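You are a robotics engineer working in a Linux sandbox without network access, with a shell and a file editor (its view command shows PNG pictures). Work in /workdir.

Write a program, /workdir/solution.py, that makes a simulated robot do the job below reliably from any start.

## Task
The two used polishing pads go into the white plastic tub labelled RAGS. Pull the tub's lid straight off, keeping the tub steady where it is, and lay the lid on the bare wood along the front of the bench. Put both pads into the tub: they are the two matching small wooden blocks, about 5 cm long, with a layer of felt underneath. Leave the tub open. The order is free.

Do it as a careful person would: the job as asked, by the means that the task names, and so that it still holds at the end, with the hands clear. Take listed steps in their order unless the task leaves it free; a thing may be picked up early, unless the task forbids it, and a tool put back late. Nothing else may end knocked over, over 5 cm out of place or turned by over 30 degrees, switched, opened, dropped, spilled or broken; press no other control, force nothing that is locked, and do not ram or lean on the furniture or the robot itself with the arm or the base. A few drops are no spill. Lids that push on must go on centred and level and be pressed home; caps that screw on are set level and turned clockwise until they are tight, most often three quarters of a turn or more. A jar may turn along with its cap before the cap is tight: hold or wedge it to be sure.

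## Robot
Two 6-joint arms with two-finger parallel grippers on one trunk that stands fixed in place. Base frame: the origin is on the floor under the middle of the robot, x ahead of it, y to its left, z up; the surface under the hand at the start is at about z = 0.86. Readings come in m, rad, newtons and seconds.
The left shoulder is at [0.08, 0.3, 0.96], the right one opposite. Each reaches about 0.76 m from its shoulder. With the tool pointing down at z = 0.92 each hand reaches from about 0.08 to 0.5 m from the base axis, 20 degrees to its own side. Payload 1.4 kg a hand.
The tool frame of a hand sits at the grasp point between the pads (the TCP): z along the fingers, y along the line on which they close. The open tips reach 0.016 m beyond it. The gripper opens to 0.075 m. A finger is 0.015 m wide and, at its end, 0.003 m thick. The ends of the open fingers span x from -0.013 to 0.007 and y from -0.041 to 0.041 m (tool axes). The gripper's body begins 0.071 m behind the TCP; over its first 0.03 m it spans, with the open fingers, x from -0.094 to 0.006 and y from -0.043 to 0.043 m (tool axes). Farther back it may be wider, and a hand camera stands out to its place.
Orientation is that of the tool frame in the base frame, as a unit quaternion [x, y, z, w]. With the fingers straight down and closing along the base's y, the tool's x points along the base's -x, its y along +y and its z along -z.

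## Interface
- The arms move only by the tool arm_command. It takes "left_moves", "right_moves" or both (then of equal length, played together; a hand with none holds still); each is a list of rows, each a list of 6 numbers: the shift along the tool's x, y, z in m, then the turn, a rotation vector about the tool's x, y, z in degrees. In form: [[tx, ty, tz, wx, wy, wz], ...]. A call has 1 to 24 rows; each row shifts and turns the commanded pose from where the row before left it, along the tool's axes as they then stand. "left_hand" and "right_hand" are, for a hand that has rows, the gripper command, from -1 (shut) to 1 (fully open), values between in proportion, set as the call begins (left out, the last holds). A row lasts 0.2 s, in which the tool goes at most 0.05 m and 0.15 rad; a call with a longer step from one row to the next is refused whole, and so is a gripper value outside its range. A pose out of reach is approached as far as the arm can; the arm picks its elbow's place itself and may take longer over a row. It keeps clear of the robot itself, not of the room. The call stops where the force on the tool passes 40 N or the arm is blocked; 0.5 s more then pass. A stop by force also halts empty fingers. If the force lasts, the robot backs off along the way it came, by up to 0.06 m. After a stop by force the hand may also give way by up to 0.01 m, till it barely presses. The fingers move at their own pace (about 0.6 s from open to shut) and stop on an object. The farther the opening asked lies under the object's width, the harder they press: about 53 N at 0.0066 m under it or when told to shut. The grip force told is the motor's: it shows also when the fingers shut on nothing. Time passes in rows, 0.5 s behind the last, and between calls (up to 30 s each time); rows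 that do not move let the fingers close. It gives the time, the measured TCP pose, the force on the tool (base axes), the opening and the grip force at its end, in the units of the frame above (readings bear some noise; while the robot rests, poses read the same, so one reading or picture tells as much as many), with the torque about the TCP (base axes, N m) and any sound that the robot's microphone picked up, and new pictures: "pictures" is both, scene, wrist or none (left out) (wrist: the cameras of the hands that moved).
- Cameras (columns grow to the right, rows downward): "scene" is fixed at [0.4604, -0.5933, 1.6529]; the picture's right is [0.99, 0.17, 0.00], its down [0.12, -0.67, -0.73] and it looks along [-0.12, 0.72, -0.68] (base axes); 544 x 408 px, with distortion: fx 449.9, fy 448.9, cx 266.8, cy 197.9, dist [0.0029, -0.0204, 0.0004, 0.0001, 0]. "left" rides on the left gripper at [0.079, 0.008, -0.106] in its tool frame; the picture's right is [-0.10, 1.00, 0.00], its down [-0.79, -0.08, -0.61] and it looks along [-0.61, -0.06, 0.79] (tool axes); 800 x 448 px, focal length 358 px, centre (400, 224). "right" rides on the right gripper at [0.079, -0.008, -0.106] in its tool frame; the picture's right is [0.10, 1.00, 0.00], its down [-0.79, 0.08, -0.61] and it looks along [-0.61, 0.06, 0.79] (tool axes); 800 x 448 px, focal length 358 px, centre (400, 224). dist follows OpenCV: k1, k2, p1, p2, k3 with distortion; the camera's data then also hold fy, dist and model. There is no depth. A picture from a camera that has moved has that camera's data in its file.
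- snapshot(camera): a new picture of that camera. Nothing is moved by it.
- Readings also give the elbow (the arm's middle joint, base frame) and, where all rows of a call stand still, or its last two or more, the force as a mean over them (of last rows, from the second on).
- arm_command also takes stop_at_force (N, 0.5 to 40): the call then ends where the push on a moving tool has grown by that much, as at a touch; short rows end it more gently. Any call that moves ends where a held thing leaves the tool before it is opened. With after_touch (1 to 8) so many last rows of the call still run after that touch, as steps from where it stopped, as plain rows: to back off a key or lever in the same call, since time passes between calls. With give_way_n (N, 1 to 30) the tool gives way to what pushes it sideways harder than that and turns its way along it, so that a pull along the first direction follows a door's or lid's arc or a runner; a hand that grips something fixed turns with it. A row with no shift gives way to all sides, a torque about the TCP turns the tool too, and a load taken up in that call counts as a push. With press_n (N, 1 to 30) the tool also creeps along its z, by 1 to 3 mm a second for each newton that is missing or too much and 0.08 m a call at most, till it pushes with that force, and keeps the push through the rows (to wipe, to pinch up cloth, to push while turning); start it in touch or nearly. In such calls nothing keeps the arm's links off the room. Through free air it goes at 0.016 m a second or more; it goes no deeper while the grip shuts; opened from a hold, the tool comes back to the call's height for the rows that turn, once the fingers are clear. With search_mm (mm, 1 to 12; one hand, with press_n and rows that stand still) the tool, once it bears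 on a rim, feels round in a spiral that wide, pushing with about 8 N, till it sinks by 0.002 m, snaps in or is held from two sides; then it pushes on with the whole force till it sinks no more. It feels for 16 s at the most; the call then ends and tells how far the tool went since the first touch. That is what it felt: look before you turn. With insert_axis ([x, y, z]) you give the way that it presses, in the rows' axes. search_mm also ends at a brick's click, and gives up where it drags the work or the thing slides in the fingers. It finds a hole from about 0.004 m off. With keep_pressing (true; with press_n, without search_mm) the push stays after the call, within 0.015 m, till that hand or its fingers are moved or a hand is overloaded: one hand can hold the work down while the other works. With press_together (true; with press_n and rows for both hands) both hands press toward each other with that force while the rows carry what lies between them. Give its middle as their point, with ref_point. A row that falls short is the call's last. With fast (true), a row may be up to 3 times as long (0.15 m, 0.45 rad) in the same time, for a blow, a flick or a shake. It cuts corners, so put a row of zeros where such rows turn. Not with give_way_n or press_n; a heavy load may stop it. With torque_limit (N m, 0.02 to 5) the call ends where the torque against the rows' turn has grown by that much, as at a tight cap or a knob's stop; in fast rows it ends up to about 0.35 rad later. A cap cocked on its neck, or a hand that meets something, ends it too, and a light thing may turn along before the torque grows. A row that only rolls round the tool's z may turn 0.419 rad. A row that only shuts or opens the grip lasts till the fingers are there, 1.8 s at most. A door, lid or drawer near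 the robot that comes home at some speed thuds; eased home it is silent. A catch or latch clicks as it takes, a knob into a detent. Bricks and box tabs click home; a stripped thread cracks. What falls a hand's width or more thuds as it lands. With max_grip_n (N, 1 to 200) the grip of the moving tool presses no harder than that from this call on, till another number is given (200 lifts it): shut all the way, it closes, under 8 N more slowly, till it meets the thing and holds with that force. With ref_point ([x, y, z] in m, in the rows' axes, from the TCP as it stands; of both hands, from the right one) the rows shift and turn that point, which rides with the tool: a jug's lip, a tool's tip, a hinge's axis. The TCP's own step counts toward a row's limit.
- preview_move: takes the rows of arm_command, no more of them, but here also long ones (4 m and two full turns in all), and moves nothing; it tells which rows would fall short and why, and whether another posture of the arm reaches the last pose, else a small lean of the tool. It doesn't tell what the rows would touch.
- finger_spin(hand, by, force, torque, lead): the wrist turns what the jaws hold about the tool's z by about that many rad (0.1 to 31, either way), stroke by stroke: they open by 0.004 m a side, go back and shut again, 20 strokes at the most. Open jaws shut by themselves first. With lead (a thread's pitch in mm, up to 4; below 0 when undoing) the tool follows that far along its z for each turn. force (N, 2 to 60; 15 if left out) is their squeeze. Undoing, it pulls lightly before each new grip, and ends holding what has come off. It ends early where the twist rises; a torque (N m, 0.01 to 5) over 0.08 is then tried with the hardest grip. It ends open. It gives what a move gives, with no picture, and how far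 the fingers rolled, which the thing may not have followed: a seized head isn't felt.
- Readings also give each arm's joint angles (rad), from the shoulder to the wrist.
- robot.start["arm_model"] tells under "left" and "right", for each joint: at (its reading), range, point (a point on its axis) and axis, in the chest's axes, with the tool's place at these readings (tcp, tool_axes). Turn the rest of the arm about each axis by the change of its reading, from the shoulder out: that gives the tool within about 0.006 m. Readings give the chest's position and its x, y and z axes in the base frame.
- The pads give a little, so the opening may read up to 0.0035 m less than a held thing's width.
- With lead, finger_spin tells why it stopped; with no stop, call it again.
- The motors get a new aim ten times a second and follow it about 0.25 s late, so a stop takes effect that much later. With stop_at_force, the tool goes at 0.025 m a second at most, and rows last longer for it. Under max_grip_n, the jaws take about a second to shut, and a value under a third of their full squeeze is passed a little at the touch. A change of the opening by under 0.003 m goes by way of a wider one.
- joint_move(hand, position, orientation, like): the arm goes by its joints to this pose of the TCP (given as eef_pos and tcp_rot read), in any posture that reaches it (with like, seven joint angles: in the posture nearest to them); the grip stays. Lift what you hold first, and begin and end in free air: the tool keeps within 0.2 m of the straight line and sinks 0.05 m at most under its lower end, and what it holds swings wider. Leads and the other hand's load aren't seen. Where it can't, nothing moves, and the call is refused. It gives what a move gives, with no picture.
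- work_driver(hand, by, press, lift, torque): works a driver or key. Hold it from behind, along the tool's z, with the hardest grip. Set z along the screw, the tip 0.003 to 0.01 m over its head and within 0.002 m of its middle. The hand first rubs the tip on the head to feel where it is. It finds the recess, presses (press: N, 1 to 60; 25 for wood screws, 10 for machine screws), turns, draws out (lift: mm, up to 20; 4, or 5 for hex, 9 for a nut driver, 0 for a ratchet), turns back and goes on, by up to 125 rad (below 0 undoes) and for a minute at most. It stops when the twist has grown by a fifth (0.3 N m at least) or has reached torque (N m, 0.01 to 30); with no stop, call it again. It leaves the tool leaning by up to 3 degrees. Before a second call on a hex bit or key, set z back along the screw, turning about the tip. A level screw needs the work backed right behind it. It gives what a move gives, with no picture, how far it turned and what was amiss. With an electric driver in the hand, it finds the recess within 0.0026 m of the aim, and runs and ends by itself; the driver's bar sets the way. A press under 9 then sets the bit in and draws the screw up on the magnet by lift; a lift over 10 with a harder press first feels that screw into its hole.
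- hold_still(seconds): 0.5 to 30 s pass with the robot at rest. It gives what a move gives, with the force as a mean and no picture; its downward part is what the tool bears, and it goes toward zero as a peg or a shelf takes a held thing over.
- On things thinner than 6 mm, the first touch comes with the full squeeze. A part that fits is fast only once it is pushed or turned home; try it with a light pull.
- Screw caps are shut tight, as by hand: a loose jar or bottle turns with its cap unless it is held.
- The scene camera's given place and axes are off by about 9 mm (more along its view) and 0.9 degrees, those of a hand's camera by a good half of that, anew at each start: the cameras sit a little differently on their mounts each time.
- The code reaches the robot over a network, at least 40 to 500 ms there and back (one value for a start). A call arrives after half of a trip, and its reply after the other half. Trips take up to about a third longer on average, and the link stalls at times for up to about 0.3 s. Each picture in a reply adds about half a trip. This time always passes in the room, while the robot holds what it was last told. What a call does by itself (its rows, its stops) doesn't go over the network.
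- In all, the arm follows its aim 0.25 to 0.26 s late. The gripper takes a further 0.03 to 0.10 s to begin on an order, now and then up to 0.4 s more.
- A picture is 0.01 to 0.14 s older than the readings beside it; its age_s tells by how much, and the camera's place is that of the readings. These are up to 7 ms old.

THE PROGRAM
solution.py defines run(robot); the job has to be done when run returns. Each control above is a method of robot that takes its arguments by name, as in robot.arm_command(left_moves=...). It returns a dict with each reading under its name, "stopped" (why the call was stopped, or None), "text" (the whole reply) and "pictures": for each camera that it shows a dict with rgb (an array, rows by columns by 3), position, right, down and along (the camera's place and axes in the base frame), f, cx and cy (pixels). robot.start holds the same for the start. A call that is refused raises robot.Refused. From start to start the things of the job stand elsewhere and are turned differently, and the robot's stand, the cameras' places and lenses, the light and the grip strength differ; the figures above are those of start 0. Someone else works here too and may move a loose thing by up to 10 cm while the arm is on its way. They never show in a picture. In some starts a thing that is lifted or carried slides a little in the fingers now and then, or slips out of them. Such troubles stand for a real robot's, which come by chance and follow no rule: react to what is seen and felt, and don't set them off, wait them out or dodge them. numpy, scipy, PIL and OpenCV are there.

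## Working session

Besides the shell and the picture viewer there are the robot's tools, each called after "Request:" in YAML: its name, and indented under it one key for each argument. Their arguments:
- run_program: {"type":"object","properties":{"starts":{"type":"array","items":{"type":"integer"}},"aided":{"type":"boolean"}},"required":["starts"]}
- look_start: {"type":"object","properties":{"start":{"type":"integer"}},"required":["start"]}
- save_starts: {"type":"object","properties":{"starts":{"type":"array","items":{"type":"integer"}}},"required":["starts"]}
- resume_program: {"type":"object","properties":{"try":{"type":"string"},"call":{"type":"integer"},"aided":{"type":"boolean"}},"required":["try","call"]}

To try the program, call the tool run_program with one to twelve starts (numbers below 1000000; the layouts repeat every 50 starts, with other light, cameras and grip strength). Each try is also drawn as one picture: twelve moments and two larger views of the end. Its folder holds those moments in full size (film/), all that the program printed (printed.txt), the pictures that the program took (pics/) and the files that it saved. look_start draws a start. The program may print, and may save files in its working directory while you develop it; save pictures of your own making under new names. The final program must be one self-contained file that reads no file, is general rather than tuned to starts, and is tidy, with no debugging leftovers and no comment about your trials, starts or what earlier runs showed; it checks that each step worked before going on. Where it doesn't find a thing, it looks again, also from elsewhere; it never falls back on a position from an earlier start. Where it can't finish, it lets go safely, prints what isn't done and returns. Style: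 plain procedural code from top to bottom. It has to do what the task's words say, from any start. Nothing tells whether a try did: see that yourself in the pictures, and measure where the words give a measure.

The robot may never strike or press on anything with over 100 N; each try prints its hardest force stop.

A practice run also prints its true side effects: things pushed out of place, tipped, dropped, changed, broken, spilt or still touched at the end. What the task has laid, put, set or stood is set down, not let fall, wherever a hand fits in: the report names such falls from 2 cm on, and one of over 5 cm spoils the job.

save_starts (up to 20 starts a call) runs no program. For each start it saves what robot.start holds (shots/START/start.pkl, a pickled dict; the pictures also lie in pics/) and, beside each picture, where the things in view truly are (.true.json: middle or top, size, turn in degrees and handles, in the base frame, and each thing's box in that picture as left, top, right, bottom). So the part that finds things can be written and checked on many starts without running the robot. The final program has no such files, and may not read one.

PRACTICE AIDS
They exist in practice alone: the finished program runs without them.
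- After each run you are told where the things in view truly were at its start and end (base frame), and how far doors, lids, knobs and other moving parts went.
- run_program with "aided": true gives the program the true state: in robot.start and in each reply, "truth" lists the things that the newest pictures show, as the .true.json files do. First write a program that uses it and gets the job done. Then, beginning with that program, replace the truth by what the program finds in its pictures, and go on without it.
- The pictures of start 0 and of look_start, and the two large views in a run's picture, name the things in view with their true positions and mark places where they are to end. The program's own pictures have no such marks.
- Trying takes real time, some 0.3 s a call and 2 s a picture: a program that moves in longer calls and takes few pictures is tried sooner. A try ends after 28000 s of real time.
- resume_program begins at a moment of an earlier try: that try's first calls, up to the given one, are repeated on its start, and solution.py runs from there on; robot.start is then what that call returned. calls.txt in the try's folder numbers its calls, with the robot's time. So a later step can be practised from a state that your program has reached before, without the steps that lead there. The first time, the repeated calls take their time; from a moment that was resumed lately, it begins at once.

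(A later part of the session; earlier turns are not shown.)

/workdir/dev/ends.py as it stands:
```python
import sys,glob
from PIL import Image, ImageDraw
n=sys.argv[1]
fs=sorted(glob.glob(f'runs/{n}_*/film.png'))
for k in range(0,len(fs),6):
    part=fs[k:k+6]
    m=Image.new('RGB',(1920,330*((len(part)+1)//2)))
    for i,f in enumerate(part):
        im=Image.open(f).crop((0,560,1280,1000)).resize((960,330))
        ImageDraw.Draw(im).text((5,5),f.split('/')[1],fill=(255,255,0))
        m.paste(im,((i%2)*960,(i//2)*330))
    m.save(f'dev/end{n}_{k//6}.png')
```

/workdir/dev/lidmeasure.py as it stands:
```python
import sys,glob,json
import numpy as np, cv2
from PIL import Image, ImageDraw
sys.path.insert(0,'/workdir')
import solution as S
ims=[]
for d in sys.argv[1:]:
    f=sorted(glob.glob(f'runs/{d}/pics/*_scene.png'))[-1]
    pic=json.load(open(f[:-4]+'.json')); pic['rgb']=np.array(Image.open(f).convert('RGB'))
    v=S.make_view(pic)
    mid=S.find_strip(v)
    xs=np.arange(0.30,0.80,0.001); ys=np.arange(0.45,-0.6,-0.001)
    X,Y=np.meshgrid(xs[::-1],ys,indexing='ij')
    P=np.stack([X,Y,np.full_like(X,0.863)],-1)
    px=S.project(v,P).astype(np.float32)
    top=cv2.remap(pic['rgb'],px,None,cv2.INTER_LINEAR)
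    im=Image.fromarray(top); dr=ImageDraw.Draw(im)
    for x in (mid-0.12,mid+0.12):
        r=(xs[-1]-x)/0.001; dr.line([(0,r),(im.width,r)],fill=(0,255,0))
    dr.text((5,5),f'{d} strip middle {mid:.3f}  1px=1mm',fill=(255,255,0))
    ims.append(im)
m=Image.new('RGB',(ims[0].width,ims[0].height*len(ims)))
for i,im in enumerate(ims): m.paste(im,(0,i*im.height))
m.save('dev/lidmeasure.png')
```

View /workdir/dev/z338.png

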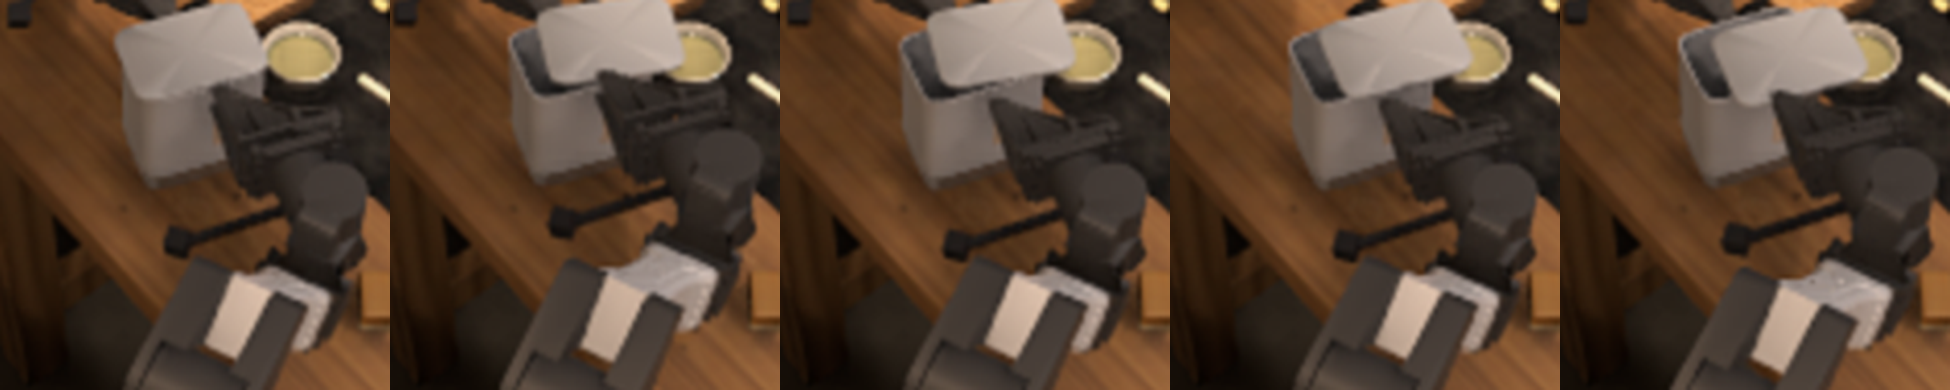

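Request:
run_program:
  starts: [352,353,354,355,356,357,358,359,360,361,362,363]

```text
start 352: the program ran to its end; ended at 235 s after 120 calls; force stops 0; side effects: none; picture: runs/135_start352/film.png
truly, at the start (base frame, m): white tub middle [0.565, 0.066, 0.935], turned 94.0 degrees; felt oil pad middle [0.597, -0.25, 0.874], turned -179.0 degrees; felt wax pad middle [0.414, -0.122, 0.874], turned -165.0 degrees; guitar bridge middle [0.695, -0.265, 0.869], turned -10.0 degrees; white tub lid middle [0.565, 0.066, 1.014], turned 94.0 degrees; sanding block middle [0.715, 0.22, 0.878], turned -2.0 degrees; steel screw dish middle [0.695, -0.165, 0.872], turned -90.0 degrees; oil dish middle [0.695, 0.13, 0.874], turned -90.0 degrees; green buffing compound bar middle [0.753, -0.318, 0.871], turned -84.0 degrees; practice fingerboard middle [0.745, 0.415, 0.875], turned -90.0 degrees; old toothbrush middle [0.765, -0.17, 0.871], turned -88.0 degrees; fret hammer middle [0.775, 0.325, 0.87], turned 0.0 degrees; bone nut blank middle [0.735, 0.045, 0.866], turned -82.0 degrees; D tuning key middle [0.799, 0.115, 0.905], turned to -0.0 degrees (shut 0.0, open 360.0)
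truly, at the end (base frame, m): white tub middle [0.571, 0.069, 0.935], turned 95.0 degrees; bench front strip top [0.505, -0.7, 0.86], turned -90.0 degrees; felt oil pad middle [0.578, 0.105, 0.89], turned 101.0 degrees; white tub lid middle [0.509, 0.288, 0.863], turned 52.0 degrees
truly, parts that move: D tuning key turns from 0 (shut) to 360 (open) degrees: -0 at the start, -0 to -0 on the way, -0 at the end; first new fret slides from 0 (shut) to 2 (open) mm: 0 at the start, 0 to 0 on the way, 0 at the end; low E tuning key turns from 0 (shut) to 360 (open) degrees: -0 at the start, -0 to -0 on the way, -0 at the end; A tuning key turns from 0 (shut) to 360 (open) degrees: -0 at the start, -0 to -0 on the way, -0 at the end; high E tuning key turns from 0 (shut) to 360 (open) degrees: 0 at the start, 0 to 0 on the way, 0 at the end; second new fret slides from 0 (shut) to 2 (open) mm: 0 at the start, 0 to 0 on the way, 0 at the end; third new fret slides from 0 (shut) to 2 (open) mm: 0 at the start, 0 to 0 on the way, 0 at the end; B tuning key turns from 0 (shut) to 360 (open) degrees: 0 at the start, 0 to 0 on the way, 0 at the end

start 353: the program ran to its end; ended at 234 s after 117 calls; force stops 0; side effects: none; picture: runs/135_start353/film.png
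truly, at the start (base frame, m): white tub middle [0.549, 0.024, 0.935], turned -73.0 degrees; bench front strip top [0.505, -0.65, 0.86], turned -90.0 degrees; felt oil pad middle [0.604, -0.259, 0.874], turned -95.0 degrees; felt wax pad middle [0.521, -0.281, 0.874], turned 28.0 degrees; guitar bridge middle [0.695, -0.215, 0.869], turned -10.0 degrees; white tub lid middle [0.549, 0.024, 1.014], turned -73.0 degrees; steel screw dish middle [0.695, -0.115, 0.872], turned -90.0 degrees; green buffing compound bar middle [0.753, -0.268, 0.871], turned -84.0 degrees; pickup selector switch middle [0.75, -0.384, 0.967], turned to -0.0 degrees (shut -22.0, open 22.0); bone nut blank middle [0.735, 0.095, 0.866], turned -82.0 degrees; old toothbrush middle [0.765, -0.12, 0.871], turned -88.0 degrees
truly, at the end (base frame, m): white tub middle [0.551, 0.023, 0.935], turned -73.0 degrees; bench front strip top [0.505, -0.65, 0.86], turned -90.0 degrees; white tub lid middle [0.498, 0.232, 0.863], turned -78.0 degrees
truly, parts that move: pickup selector switch turns from -22 (shut) to 22 (open) degrees: -0 at the start, -0 to -0 on the way, -0 at the end; first new fret slides from 0 (shut) to 2 (open) mm: 0 at the start, 0 to 0 on the way, 0 at the end; low E tuning key turns from 0 (shut) to 360 (open) degrees: -0 at the start, -0 to -0 on the way, -0 at the end; second new fret slides from 0 (shut) to 2 (open) mm: 0 at the start, 0 to 0 on the way, 0 at the end; third new fret slides from 0 (shut) to 2 (open) mm: 0 at the start, 0 to 0 on the way, 0 at the end; D tuning key turns from 0 (shut) to 360 (open) degrees: -0 at the start, -0 to -0 on the way, -0 at the end; A tuning key turns from 0 (shut) to 360 (open) degrees: -0 at the start, -0 to -0 on the way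, -0 at the end; bass thumbwheel turns from 0 (shut) to 360 (open) degrees: 0 at the start, 0 to 0 on the way, 0 at the end

start 354: the program ran to its end; ended at 257 s after 106 calls; force stops 0; side effects: none; picture: runs/135_start354/film.png
truly, at the start (base frame, m): white tub middle [0.532, 0.184, 0.935], turned 119.0 degrees; felt oil pad middle [0.561, -0.25, 0.874], turned 160.0 degrees; felt wax pad middle [0.434, -0.09, 0.874], turned -7.0 degrees; white tub lid middle [0.532, 0.184, 1.014], turned 119.0 degrees; guitar bridge middle [0.695, -0.215, 0.869], turned -10.0 degrees; sanding block middle [0.715, 0.27, 0.878], turned -2.0 degrees; oil dish middle [0.695, 0.18, 0.874], turned -90.0 degrees; steel screw dish middle [0.695, -0.115, 0.872], turned -90.0 degrees; practice fingerboard middle [0.745, 0.465, 0.875], turned -90.0 degrees; bone nut blank middle [0.735, 0.095, 0.866], turned -82.0 degrees; fret hammer middle [0.775, 0.375, 0.87], turned 0.0 degrees; old toothbrush middle [0.765, -0.12, 0.871], turned -88.0 degrees; D tuning key middle [0.799, 0.165, 0.905], turned to -0.0 degrees (shut 0.0, open 360.0); A tuning key middle [0.799, 0.13, 0.914], turned to -0.0 degrees (shut 0.0, open 360.0)
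truly, at the end (base frame, m): white tub middle [0.532, 0.188, 0.935], turned 119.0 degrees; bench front strip top [0.505, -0.65, 0.86], turned -90.0 degrees; felt oil pad middle [0.509, 0.213, 0.908], turned -135.0 degrees; felt wax pad middle [0.526, 0.196, 0.878], turned -55.0 degrees; white tub lid middle [0.511, -0.375, 0.863], turned -9.0 degrees; first new fret middle [0.667, 0.465, 0.894], slid to 0.0 (shut 0.0, open 0.002)
truly, parts that move: D tuning key turns from 0 (shut) to 360 (open) degrees: -0 at the start, -0 to -0 on the way, -0 at the end; A tuning key turns from 0 (shut) to 360 (open) degrees: -0 at the start, -0 to -0 on the way, -0 at the end; low E tuning key turns from 0 (shut) to 360 (open) degrees: -0 at the start, -0 to -0 on the way, -0 at the end; high E tuning key turns from 0 (shut) to 360 (open) degrees: 0 at the start, 0 to 0 on the way, 0 at the end; B tuning key turns from 0 (shut) to 360 (open) degrees: 0 at the start, 0 to 0 on the way, 0 at the end; G tuning key turns from 0 (shut) to 360 (open) degrees: 0 at the start, 0 to 0 on the way, 0 at the end; pickup selector switch turns from -22 (shut) to 22 (open) degrees: -0 at the start, -0 to -0 on the way, -0 at the end; first new fret slides from 0 (shut) to 2 (open) mm: 0 at the start, 0 to 0 on the way, 0 at the end

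start 355: the program ran to its end; ended at 267 s after 115 calls; force stops 0; side effects: none; picture: runs/135_start355/film.png
truly, at the start (base frame, m): white tub middle [0.474, 0.119, 0.935], turned 94.0 degrees; bench front strip top [0.455, -0.65, 0.86], turned -90.0 degrees; felt oil pad middle [0.468, -0.272, 0.874], turned -156.0 degrees; felt wax pad middle [0.38, -0.024, 0.874], turned 99.0 degrees; white tub lid middle [0.474, 0.119, 1.014], turned 94.0 degrees; guitar bridge middle [0.645, -0.215, 0.869], turned -10.0 degrees; sanding block middle [0.665, 0.27, 0.878], turned -2.0 degrees; oil dish middle [0.645, 0.18, 0.874], turned -90.0 degrees; green buffing compound bar middle [0.703, -0.268, 0.871], turned -84.0 degrees; steel screw dish middle [0.645, -0.115, 0.872], turned -90.0 degrees; practice fingerboard middle [0.695, 0.465, 0.875], turned -90.0 degrees; bone nut blank middle [0.685, 0.095, 0.866], turned -82.0 degrees; old toothbrush middle [0.715, -0.12, 0.871], turned -88.0 degrees; A tuning key middle [0.749, 0.13, 0.914], turned to -0.0 degrees (shut 0.0, open 360.0); low E tuning key middle [0.749, 0.095, 0.922], turned to -0.0 degrees (shut 0.0, open 360.0); gold guitar middle [0.8, -0.301, 0.926], turned -90.0 degrees
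truly, at the end (base frame, m): white tub middle [0.473, 0.125, 0.935], turned 94.0 degrees; bench front strip top [0.455, -0.65, 0.86], turned -90.0 degrees; felt wax pad middle [0.454, 0.15, 0.878], turned -102.0 degrees; white tub lid middle [0.463, -0.135, 0.863], turned 32.0 degrees
truly, parts that move: A tuning key turns from 0 (shut) to 360 (open) degrees: -0 at the start, -0 to -0 on the way, -0 at the end; low E tuning key turns from 0 (shut) to 360 (open) degrees: -0 at the start, -0 to -0 on the way, -0 at the end; first new fret slides from 0 (shut) to 2 (open) mm: 0 at the start, 0 to 0 on the way, 0 at the end; D tuning key turns from 0 (shut) to 360 (open) degrees: -0 at the start, -0 to -0 on the way, -0 at the end; pickup selector switch turns from -22 (shut) to 22 (open) degrees: -0 at the start, -0 to -0 on the way, -0 at the end; high E tuning key turns from 0 (shut) to 360 (open) degrees: 0 at the start, 0 to 0 on the way, 0 at the end

start 356: the program ran to its end; ended at 284 s after 119 calls; force stops 0; side effects: none; picture: runs/135_start356/film.png
truly, at the start (base frame, m): white tub middle [0.546, -0.062, 0.935], turned 10.0 degrees; felt oil pad middle [0.52, -0.186, 0.874], turned -160.0 degrees; felt wax pad middle [0.413, -0.148, 0.874], turned 69.0 degrees; white tub lid middle [0.546, -0.062, 1.014], turned 10.0 degrees; steel screw dish middle [0.695, -0.165, 0.872], turned -90.0 degrees; sanding block middle [0.715, 0.22, 0.878], turned -2.0 degrees; oil dish middle [0.695, 0.13, 0.874], turned -90.0 degrees
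truly, at the end (base frame, m): white tub middle [0.548, -0.064, 0.935], turned 7.0 degrees; bench front strip top [0.505, -0.7, 0.86], turned -90.0 degrees; felt wax pad middle [0.51, -0.061, 0.89], turned 102.0 degrees; white tub lid middle [0.503, 0.159, 0.863], turned 87.0 degrees
truly, parts that move: first new fret slides from 0 (shut) to 2 (open) mm: 0 at the start, 0 to 0 on the way, 0 at the end; second new fret slides from 0 (shut) to 2 (open) mm: 0 at the start, 0 to 0 on the way, 0 at the end; third new fret slides from 0 (shut) to 2 (open) mm: 0 at the start, 0 to 0 on the way, 0 at the end; pickup selector switch turns from -22 (shut) to 22 (open) degrees: -0 at the start, -0 to -0 on the way, -0 at the end; A tuning key turns from 0 (shut) to 360 (open) degrees: -0 at the start, -0 to -0 on the way, -0 at the end; low E tuning key turns from 0 (shut) to 360 (open) degrees: -0 at the start, -0 to -0 on the way, -0 at the end; high E tuning key turns from 0 (shut) to 360 (open) degrees: 0 at the start, 0 to 0 on the way, 0 at the end

start 357: the program ran to its end; ended at 235 s after 116 calls; force stops 0; side effects: none; picture: runs/135_start357/film.png
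truly, at the start (base frame, m): white tub middle [0.546, 0.117, 0.935], turned -87.0 degrees; bench front strip top [0.505, -0.65, 0.86], turned -90.0 degrees; felt oil pad middle [0.556, -0.212, 0.874], turned -128.0 degrees; felt wax pad middle [0.402, -0.102, 0.874], turned -49.0 degrees; white tub lid middle [0.546, 0.117, 1.014], turned -87.0 degrees; guitar bridge middle [0.695, -0.215, 0.869], turned -10.0 degrees; sanding block middle [0.715, 0.27, 0.878], turned -2.0 degrees; oil dish middle [0.695, 0.18, 0.874], turned -90.0 degrees; steel screw dish middle [0.695, -0.115, 0.872], turned -90.0 degrees; green buffing compound bar middle [0.753, -0.268, 0.871], turned -84.0 degrees; practice fingerboard middle [0.745, 0.465, 0.875], turned -90.0 degrees; bone nut blank middle [0.735, 0.095, 0.866], turned -82.0 degrees; fret hammer middle [0.775, 0.375, 0.87], turned 0.0 degrees; old toothbrush middle [0.765, -0.12, 0.871], turned -88.0 degrees; D tuning key middle [0.799, 0.165, 0.905], turned to -0.0 degrees (shut 0.0, open 360.0); A tuning key middle [0.799, 0.13, 0.914], turned to -0.0 degrees (shut 0.0, open 360.0)
truly, at the end (base frame, m): white tub middle [0.547, 0.126, 0.935], turned -90.0 degrees; bench front strip top [0.505, -0.65, 0.86], turned -90.0 degrees; felt oil pad middle [0.543, 0.156, 0.878], turned -167.0 degrees; felt wax pad middle [0.549, 0.102, 0.878], turned -19.0 degrees; white tub lid middle [0.53, -0.361, 0.863], turned 168.0 degrees
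truly, parts that move: D tuning key turns from 0 (shut) to 360 (open) degrees: -0 at the start, -0 to -0 on the way, -0 at the end; A tuning key turns from 0 (shut) to 360 (open) degrees: -0 at the start, -0 to -0 on the way, -0 at the end; low E tuning key turns from 0 (shut) to 360 (open) degrees: -0 at the start, -0 to -0 on the way, -0 at the end; first new fret slides from 0 (shut) to 2 (open) mm: 0 at the start, 0 to 0 on the way, 0 at the end; pickup selector switch turns from -22 (shut) to 22 (open) degrees: -0 at the start, -0 to -0 on the way, -0 at the end; second new fret slides from 0 (shut) to 2 (open) mm: 0 at the start, 0 to 0 on the way, 0 at the end; third new fret slides from 0 (shut) to 2 (open) mm: 0 at the start, 0 to 0 on the way, 0 at the end; bass thumbwheel turns from 0 (shut) to 360 (open) degrees: 0 at the start, 0 to 0 on the way, 0 at the end

start 358: the program ran to its end; ended at 239 s after 114 calls; force stops 0; side effects: none; picture: runs/135_start358/film.png
truly, at the start (base frame, m): white tub middle [0.539, 0.138, 0.935], turned -141.0 degrees; felt oil pad middle [0.551, -0.169, 0.874], turned -137.0 degrees; felt wax pad middle [0.477, -0.147, 0.874], turned 161.0 degrees; white tub lid middle [0.539, 0.138, 1.014], turned -141.0 degrees; oil dish middle [0.695, 0.23, 0.874], turned -90.0 degrees; sanding block middle [0.715, 0.32, 0.878], turned -2.0 degrees; guitar bridge middle [0.695, -0.165, 0.869], turned -10.0 degrees; bone nut blank middle [0.735, 0.145, 0.866], turned -82.0 degrees; steel screw dish middle [0.695, -0.065, 0.872], turned -90.0 degrees; practice fingerboard middle [0.745, 0.515, 0.875], turned -90.0 degrees; D tuning key middle [0.799, 0.215, 0.905], turned to -0.0 degrees (shut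 0.0, open 360.0); fret hammer middle [0.775, 0.425, 0.87], turned 0.0 degrees; A tuning key middle [0.799, 0.18, 0.914], turned to -0.0 degrees (shut 0.0, open 360.0); low E tuning key middle [0.799, 0.145, 0.922], turned to -0.0 degrees (shut 0.0, open 360.0); old toothbrush middle [0.765, -0.07, 0.871], turned -88.0 degrees
truly, at the end (base frame, m): white tub middle [0.545, 0.136, 0.935], turned -138.0 degrees; bench front strip top [0.505, -0.6, 0.86], turned -90.0 degrees; white tub lid middle [0.506, 0.333, 0.863], turned -86.0 degrees
truly, parts that move: D tuning key turns from 0 (shut) to 360 (open) degrees: -0 at the start, -0 to -0 on the way, -0 at the end; A tuning key turns from 0 (shut) to 360 (open) degrees: -0 at the start, -0 to -0 on the way, -0 at the end; low E tuning key turns from 0 (shut) to 360 (open) degrees: -0 at the start, -0 to -0 on the way, -0 at the end; first new fret slides from 0 (shut) to 2 (open) mm: 0 at the start, 0 to 0 on the way, 0 at the end; second new fret slides from 0 (shut) to 2 (open) mm: 0 at the start, 0 to 0 on the way, 0 at the end; third new fret slides from 0 (shut) to 2 (open) mm: 0 at the start, 0 to 0 on the way, 0 at the end; high E tuning key turns from 0 (shut) to 360 (open) degrees: 0 at the start, 0 to 0 on the way, 0 at the end; B tuning key turns from 0 (shut) to 360 (open) degrees: 0 at the start, 0 to 0 on the way, 0 at the end

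start 359: the program ran to its end; ended at 227 s after 112 calls; force stops 0; side effects: none; picture: runs/135_start359/film.png
truly, at the start (base frame, m): white tub middle [0.539, 0.089, 0.935], turned 58.0 degrees; felt oil pad middle [0.578, -0.123, 0.874], turned -178.0 degrees; felt wax pad middle [0.42, -0.066, 0.874], turned -54.0 degrees; white tub lid middle [0.539, 0.089, 1.014], turned 58.0 degrees; pickup screw middle [0.688, -0.165, 0.869], turned -77.0 degrees; second new fret middle [0.701, 0.415, 0.894], slid to 0.0 (shut 0.0, open 0.002); steel screw dish middle [0.695, -0.165, 0.872], turned -90.0 degrees; pickup screw middle [0.699, -0.168, 0.869], turned -109.0 degrees; sanding block middle [0.715, 0.22, 0.878], turned -2.0 degrees; oil dish middle [0.695, 0.13, 0.874], turned -90.0 degrees; third new fret middle [0.733, 0.415, 0.894], slid to 0.0 (shut 0.0, open 0.002); practice fingerboard middle [0.745, 0.415, 0.875], turned -90.0 degrees; old toothbrush middle [0.765, -0.17, 0.871], turned -88.0 degrees; fret hammer middle [0.775, 0.325, 0.87], turned 0.0 degrees; bone nut blank middle [0.735, 0.045, 0.866], turned -82.0 degrees; D tuning key middle [0.799, 0.115, 0.905], turned to -0.0 degrees (shut 0.0, open 360.0)
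truly, at the end (base frame, m): white tub middle [0.546, 0.096, 0.935], turned 59.0 degrees; bench front strip top [0.505, -0.7, 0.86], turned -90.0 degrees; felt oil pad middle [0.529, 0.071, 0.894], turned 149.0 degrees; felt wax pad middle [0.54, 0.114, 0.88], turned 12.0 degrees; white tub lid middle [0.504, -0.27, 0.863], turned 68.0 degrees
truly, parts that move: second new fret slides from 0 (shut) to 2 (open) mm: 0 at the start, 0 to 0 on the way, 0 at the end; third new fret slides from 0 (shut) to 2 (open) mm: 0 at the start, 0 to 0 on the way, 0 at the end; D tuning key turns from 0 (shut) to 360 (open) degrees: -0 at the start, -0 to -0 on the way, -0 at the end; low E tuning key turns from 0 (shut) to 360 (open) degrees: -0 at the start, -0 to -0 on the way, -0 at the end; A tuning key turns from 0 (shut) to 360 (open) degrees: -0 at the start, -0 to -0 on the way, -0 at the end; first new fret slides from 0 (shut) to 2 (open) mm: 0 at the start, 0 to 0 on the way, 0 at the end
Setback: the right camera does not show the pad where it was expected.

start 360: the program ran to its end; ended at 258 s after 109 calls; force stops 0; side effects: none; picture: runs/135_start360/film.png
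truly, at the start (base frame, m): white tub middle [0.527, 0.224, 0.935], turned 104.0 degrees; felt oil pad middle [0.604, -0.078, 0.874], turned -100.0 degrees; felt wax pad middle [0.524, -0.118, 0.874], turned -126.0 degrees; white tub lid middle [0.527, 0.224, 1.014], turned 104.0 degrees; guitar bridge middle [0.695, -0.115, 0.869], turned -10.0 degrees; green buffing compound bar middle [0.753, -0.168, 0.871], turned -84.0 degrees; oil dish middle [0.695, 0.28, 0.874], turned -90.0 degrees; sanding block middle [0.715, 0.37, 0.878], turned -2.0 degrees; steel screw dish middle [0.695, -0.015, 0.872], turned -90.0 degrees; bone nut blank middle [0.735, 0.195, 0.866], turned -82.0 degrees
truly, at the end (base frame, m): white tub middle [0.524, 0.234, 0.935], turned 102.0 degrees; bench front strip top [0.505, -0.55, 0.86], turned -90.0 degrees; felt oil pad middle [0.53, 0.273, 0.89], turned 111.0 degrees; felt wax pad middle [0.517, 0.212, 0.88], turned -100.0 degrees
truly, parts that move: low E tuning key turns from 0 (shut) to 360 (open) degrees: -0 at the start, -0 to -0 on the way, -0 at the end; A tuning key turns from 0 (shut) to 360 (open) degrees: -0 at the start, -0 to -0 on the way, -0 at the end; D tuning key turns from 0 (shut) to 360 (open) degrees: -0 at the start, -0 to -0 on the way, -0 at the end; pickup selector switch turns from -22 (shut) to 22 (open) degrees: -0 at the start, -0 to -0 on the way, -0 at the end; first new fret slides from 0 (shut) to 2 (open) mm: 0 at the start, 0 to 0 on the way, 0 at the end; second new fret slides from 0 (shut) to 2 (open) mm: 0 at the start, 0 to 0 on the way, 0 at the end; third new fret slides from 0 (shut) to 2 (open) mm: 0 at the start, 0 to 0 on the way, 0 at the end

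start 361: the program ran to its end; ended at 239 s after 112 calls; force stops 0; side effects: none; picture: runs/135_start361/film.png
truly, at the start (base frame, m): white tub middle [0.479, 0.171, 0.935], turned 177.0 degrees; bench front strip top [0.455, -0.65, 0.86], turned -90.0 degrees; felt oil pad middle [0.483, -0.108, 0.874], turned -80.0 degrees; felt wax pad middle [0.484, -0.21, 0.874], turned 122.0 degrees; white tub lid middle [0.479, 0.171, 1.014], turned 177.0 degrees; guitar bridge middle [0.645, -0.215, 0.869], turned -10.0 degrees; sanding block middle [0.665, 0.27, 0.878], turned -2.0 degrees; pickup screw middle [0.638, -0.115, 0.869], turned -77.0 degrees; green buffing compound bar middle [0.703, -0.268, 0.871], turned -84.0 degrees; steel screw dish middle [0.645, -0.115, 0.872], turned -90.0 degrees; pickup screw middle [0.649, -0.118, 0.869], turned -109.0 degrees; practice fingerboard middle [0.695, 0.465, 0.875], turned -90.0 degrees; old toothbrush middle [0.715, -0.12, 0.871], turned -88.0 degrees; gold guitar middle [0.8, -0.301, 0.926], turned -90.0 degrees
truly, at the end (base frame, m): white tub middle [0.479, 0.176, 0.935], turned 179.0 degrees; bench front strip top [0.455, -0.65, 0.86], turned -90.0 degrees; felt oil pad middle [0.454, 0.182, 0.88], turned 83.0 degrees; felt wax pad middle [0.505, 0.174, 0.89], turned -113.0 degrees; white tub lid middle [0.461, -0.377, 0.863], turned 88.0 degrees; first new fret middle [0.617, 0.465, 0.894], slid to 0.0 (shut 0.0, open 0.002); second new fret middle [0.651, 0.465, 0.894], slid to 0.0 (shut 0.0, open 0.002)
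truly, parts that move: A tuning key turns from 0 (shut) to 360 (open) degrees: -0 at the start, -0 to -0 on the way, -0 at the end; D tuning key turns from 0 (shut) to 360 (open) degrees: -0 at the start, -0 to -0 on the way, -0 at the end; low E tuning key turns from 0 (shut) to 360 (open) degrees: -0 at the start, -0 to -0 on the way, -0 at the end; pickup selector switch turns from -22 (shut) to 22 (open) degrees: -0 at the start, -0 to -0 on the way, -0 at the end; first new fret slides from 0 (shut) to 2 (open) mm: 0 at the start, 0 to 0 on the way, 0 at the end; second new fret slides from 0 (shut) to 2 (open) mm: 0 at the start, 0 to 0 on the way, 0 at the end; third new fret slides from 0 (shut) to 2 (open) mm: 0 at the start, 0 to 0 on the way, 0 at the end

start 362: the program ran to its end; ended at 225 s after 107 calls; force stops 0; side effects: none; picture: runs/135_start362/film.png
truly, at the start (base frame, m): white tub middle [0.546, 0.145, 0.935], turned 150.0 degrees; felt oil pad middle [0.58, -0.135, 0.874], turned 87.0 degrees; felt wax pad middle [0.473, -0.099, 0.874], turned 90.0 degrees; white tub lid middle [0.546, 0.145, 1.014], turned 150.0 degrees; oil dish middle [0.695, 0.23, 0.874], turned -90.0 degrees; sanding block middle [0.715, 0.32, 0.878], turned -2.0 degrees; first new fret middle [0.667, 0.515, 0.894], slid to 0.0 (shut 0.0, open 0.002); bone nut blank middle [0.735, 0.145, 0.866], turned -82.0 degrees; pickup screw middle [0.688, -0.065, 0.869], turned -77.0 degrees; pickup screw middle [0.699, -0.068, 0.869], turned -109.0 degrees; steel screw dish middle [0.695, -0.065, 0.872], turned -90.0 degrees; practice fingerboard middle [0.745, 0.515, 0.875], turned -90.0 degrees; D tuning key middle [0.799, 0.215, 0.905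], turned to -0.0 degrees (shut 0.0, open 360.0); A tuning key middle [0.799, 0.18, 0.914], turned to -0.0 degrees (shut 0.0, open 360.0); fret hammer middle [0.775, 0.425, 0.87], turned 0.0 degrees; low E tuning key middle [0.799, 0.145, 0.922], turned to -0.0 degrees (shut 0.0, open 360.0)
truly, at the end (base frame, m): white tub middle [0.55, 0.152, 0.935], turned 151.0 degrees; bench front strip top [0.505, -0.6, 0.86], turned -90.0 degrees; felt oil pad middle [0.571, 0.165, 0.88], turned -18.0 degrees; felt wax pad middle [0.536, 0.141, 0.878], turned 155.0 degrees; white tub lid middle [0.509, -0.297, 0.863], turned 87.0 degrees
truly, parts that move: first new fret slides from 0 (shut) to 2 (open) mm: 0 at the start, 0 to 0 on the way, 0 at the end; D tuning key turns from 0 (shut) to 360 (open) degrees: -0 at the start, -0 to -0 on the way, -0 at the end; A tuning key turns from 0 (shut) to 360 (open) degrees: -0 at the start, -0 to -0 on the way, -0 at the end; low E tuning key turns from 0 (shut) to 360 (open) degrees: -0 at the start, -0 to -0 on the way, -0 at the end; second new fret slides from 0 (shut) to 2 (open) mm: 0 at the start, 0 to 0 on the way, 0 at the end; third new fret slides from 0 (shut) to 2 (open) mm: 0 at the start, 0 to 0 on the way, 0 at the end; pickup selector switch turns from -22 (shut) to 22 (open) degrees: -0 at the start, -0 to -0 on the way, -0 at the end

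start 363: the program ran to its end; ended at 239 s after 118 calls; force stops 0; side effects: none; picture: runs/135_start363/film.png
truly, at the start (base frame, m): white tub middle [0.54, 0.072, 0.935], turned -164.0 degrees; bench front strip top [0.505, -0.6, 0.86], turned -90.0 degrees; felt oil pad middle [0.586, -0.053, 0.874], turned -115.0 degrees; felt wax pad middle [0.45, -0.045, 0.874], turned 23.0 degrees; white tub lid middle [0.54, 0.072, 1.014], turned -164.0 degrees; guitar bridge middle [0.695, -0.165, 0.869], turned -10.0 degrees; pickup selector switch middle [0.75, -0.334, 0.967], turned to -0.0 degrees (shut -22.0, open 22.0); steel screw dish middle [0.695, -0.065, 0.872], turned -90.0 degrees; practice fingerboard middle [0.745, 0.515, 0.875], turned -90.0 degrees
truly, at the end (base frame, m): white tub middle [0.545, 0.074, 0.935], turned -164.0 degrees; bench front strip top [0.505, -0.6, 0.86], turned -90.0 degrees; felt oil pad middle [0.515, 0.077, 0.878], turned -139.0 degrees; felt wax pad middle [0.566, 0.071, 0.891], turned -31.0 degrees; white tub lid middle [0.515, -0.232, 0.863], turned 93.0 degrees
truly, parts that move: pickup selector switch turns from -22 (shut) to 22 (open) degrees: -0 at the start, -0 to -0 on the way, -0 at the end; low E tuning key turns from 0 (shut) to 360 (open) degrees: -0 at the start, -0 to -0 on the way, -0 at the end; first new fret slides from 0 (shut) to 2 (open) mm: 0 at the start, 0 to 0 on the way, 0 at the end; second new fret slides from 0 (shut) to 2 (open) mm: 0 at the start, 0 to 0 on the way, 0 at the end; A tuning key turns from 0 (shut) to 360 (open) degrees: -0 at the start, -0 to -0 on the way, -0 at the end; D tuning key turns from 0 (shut) to 360 (open) degrees: -0 at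 the start, -0 to -0 on the way, -0 at the end
```

```bash
cd /workdir && python3 dev/ends.py 135; python3 dev/lidmeasure.py 135_start360; grep . runs/135_start*/printed.txt
```

```text
runs/135_start359/printed.txt:Setback: the right camera does not show the pad where it was expected.
```

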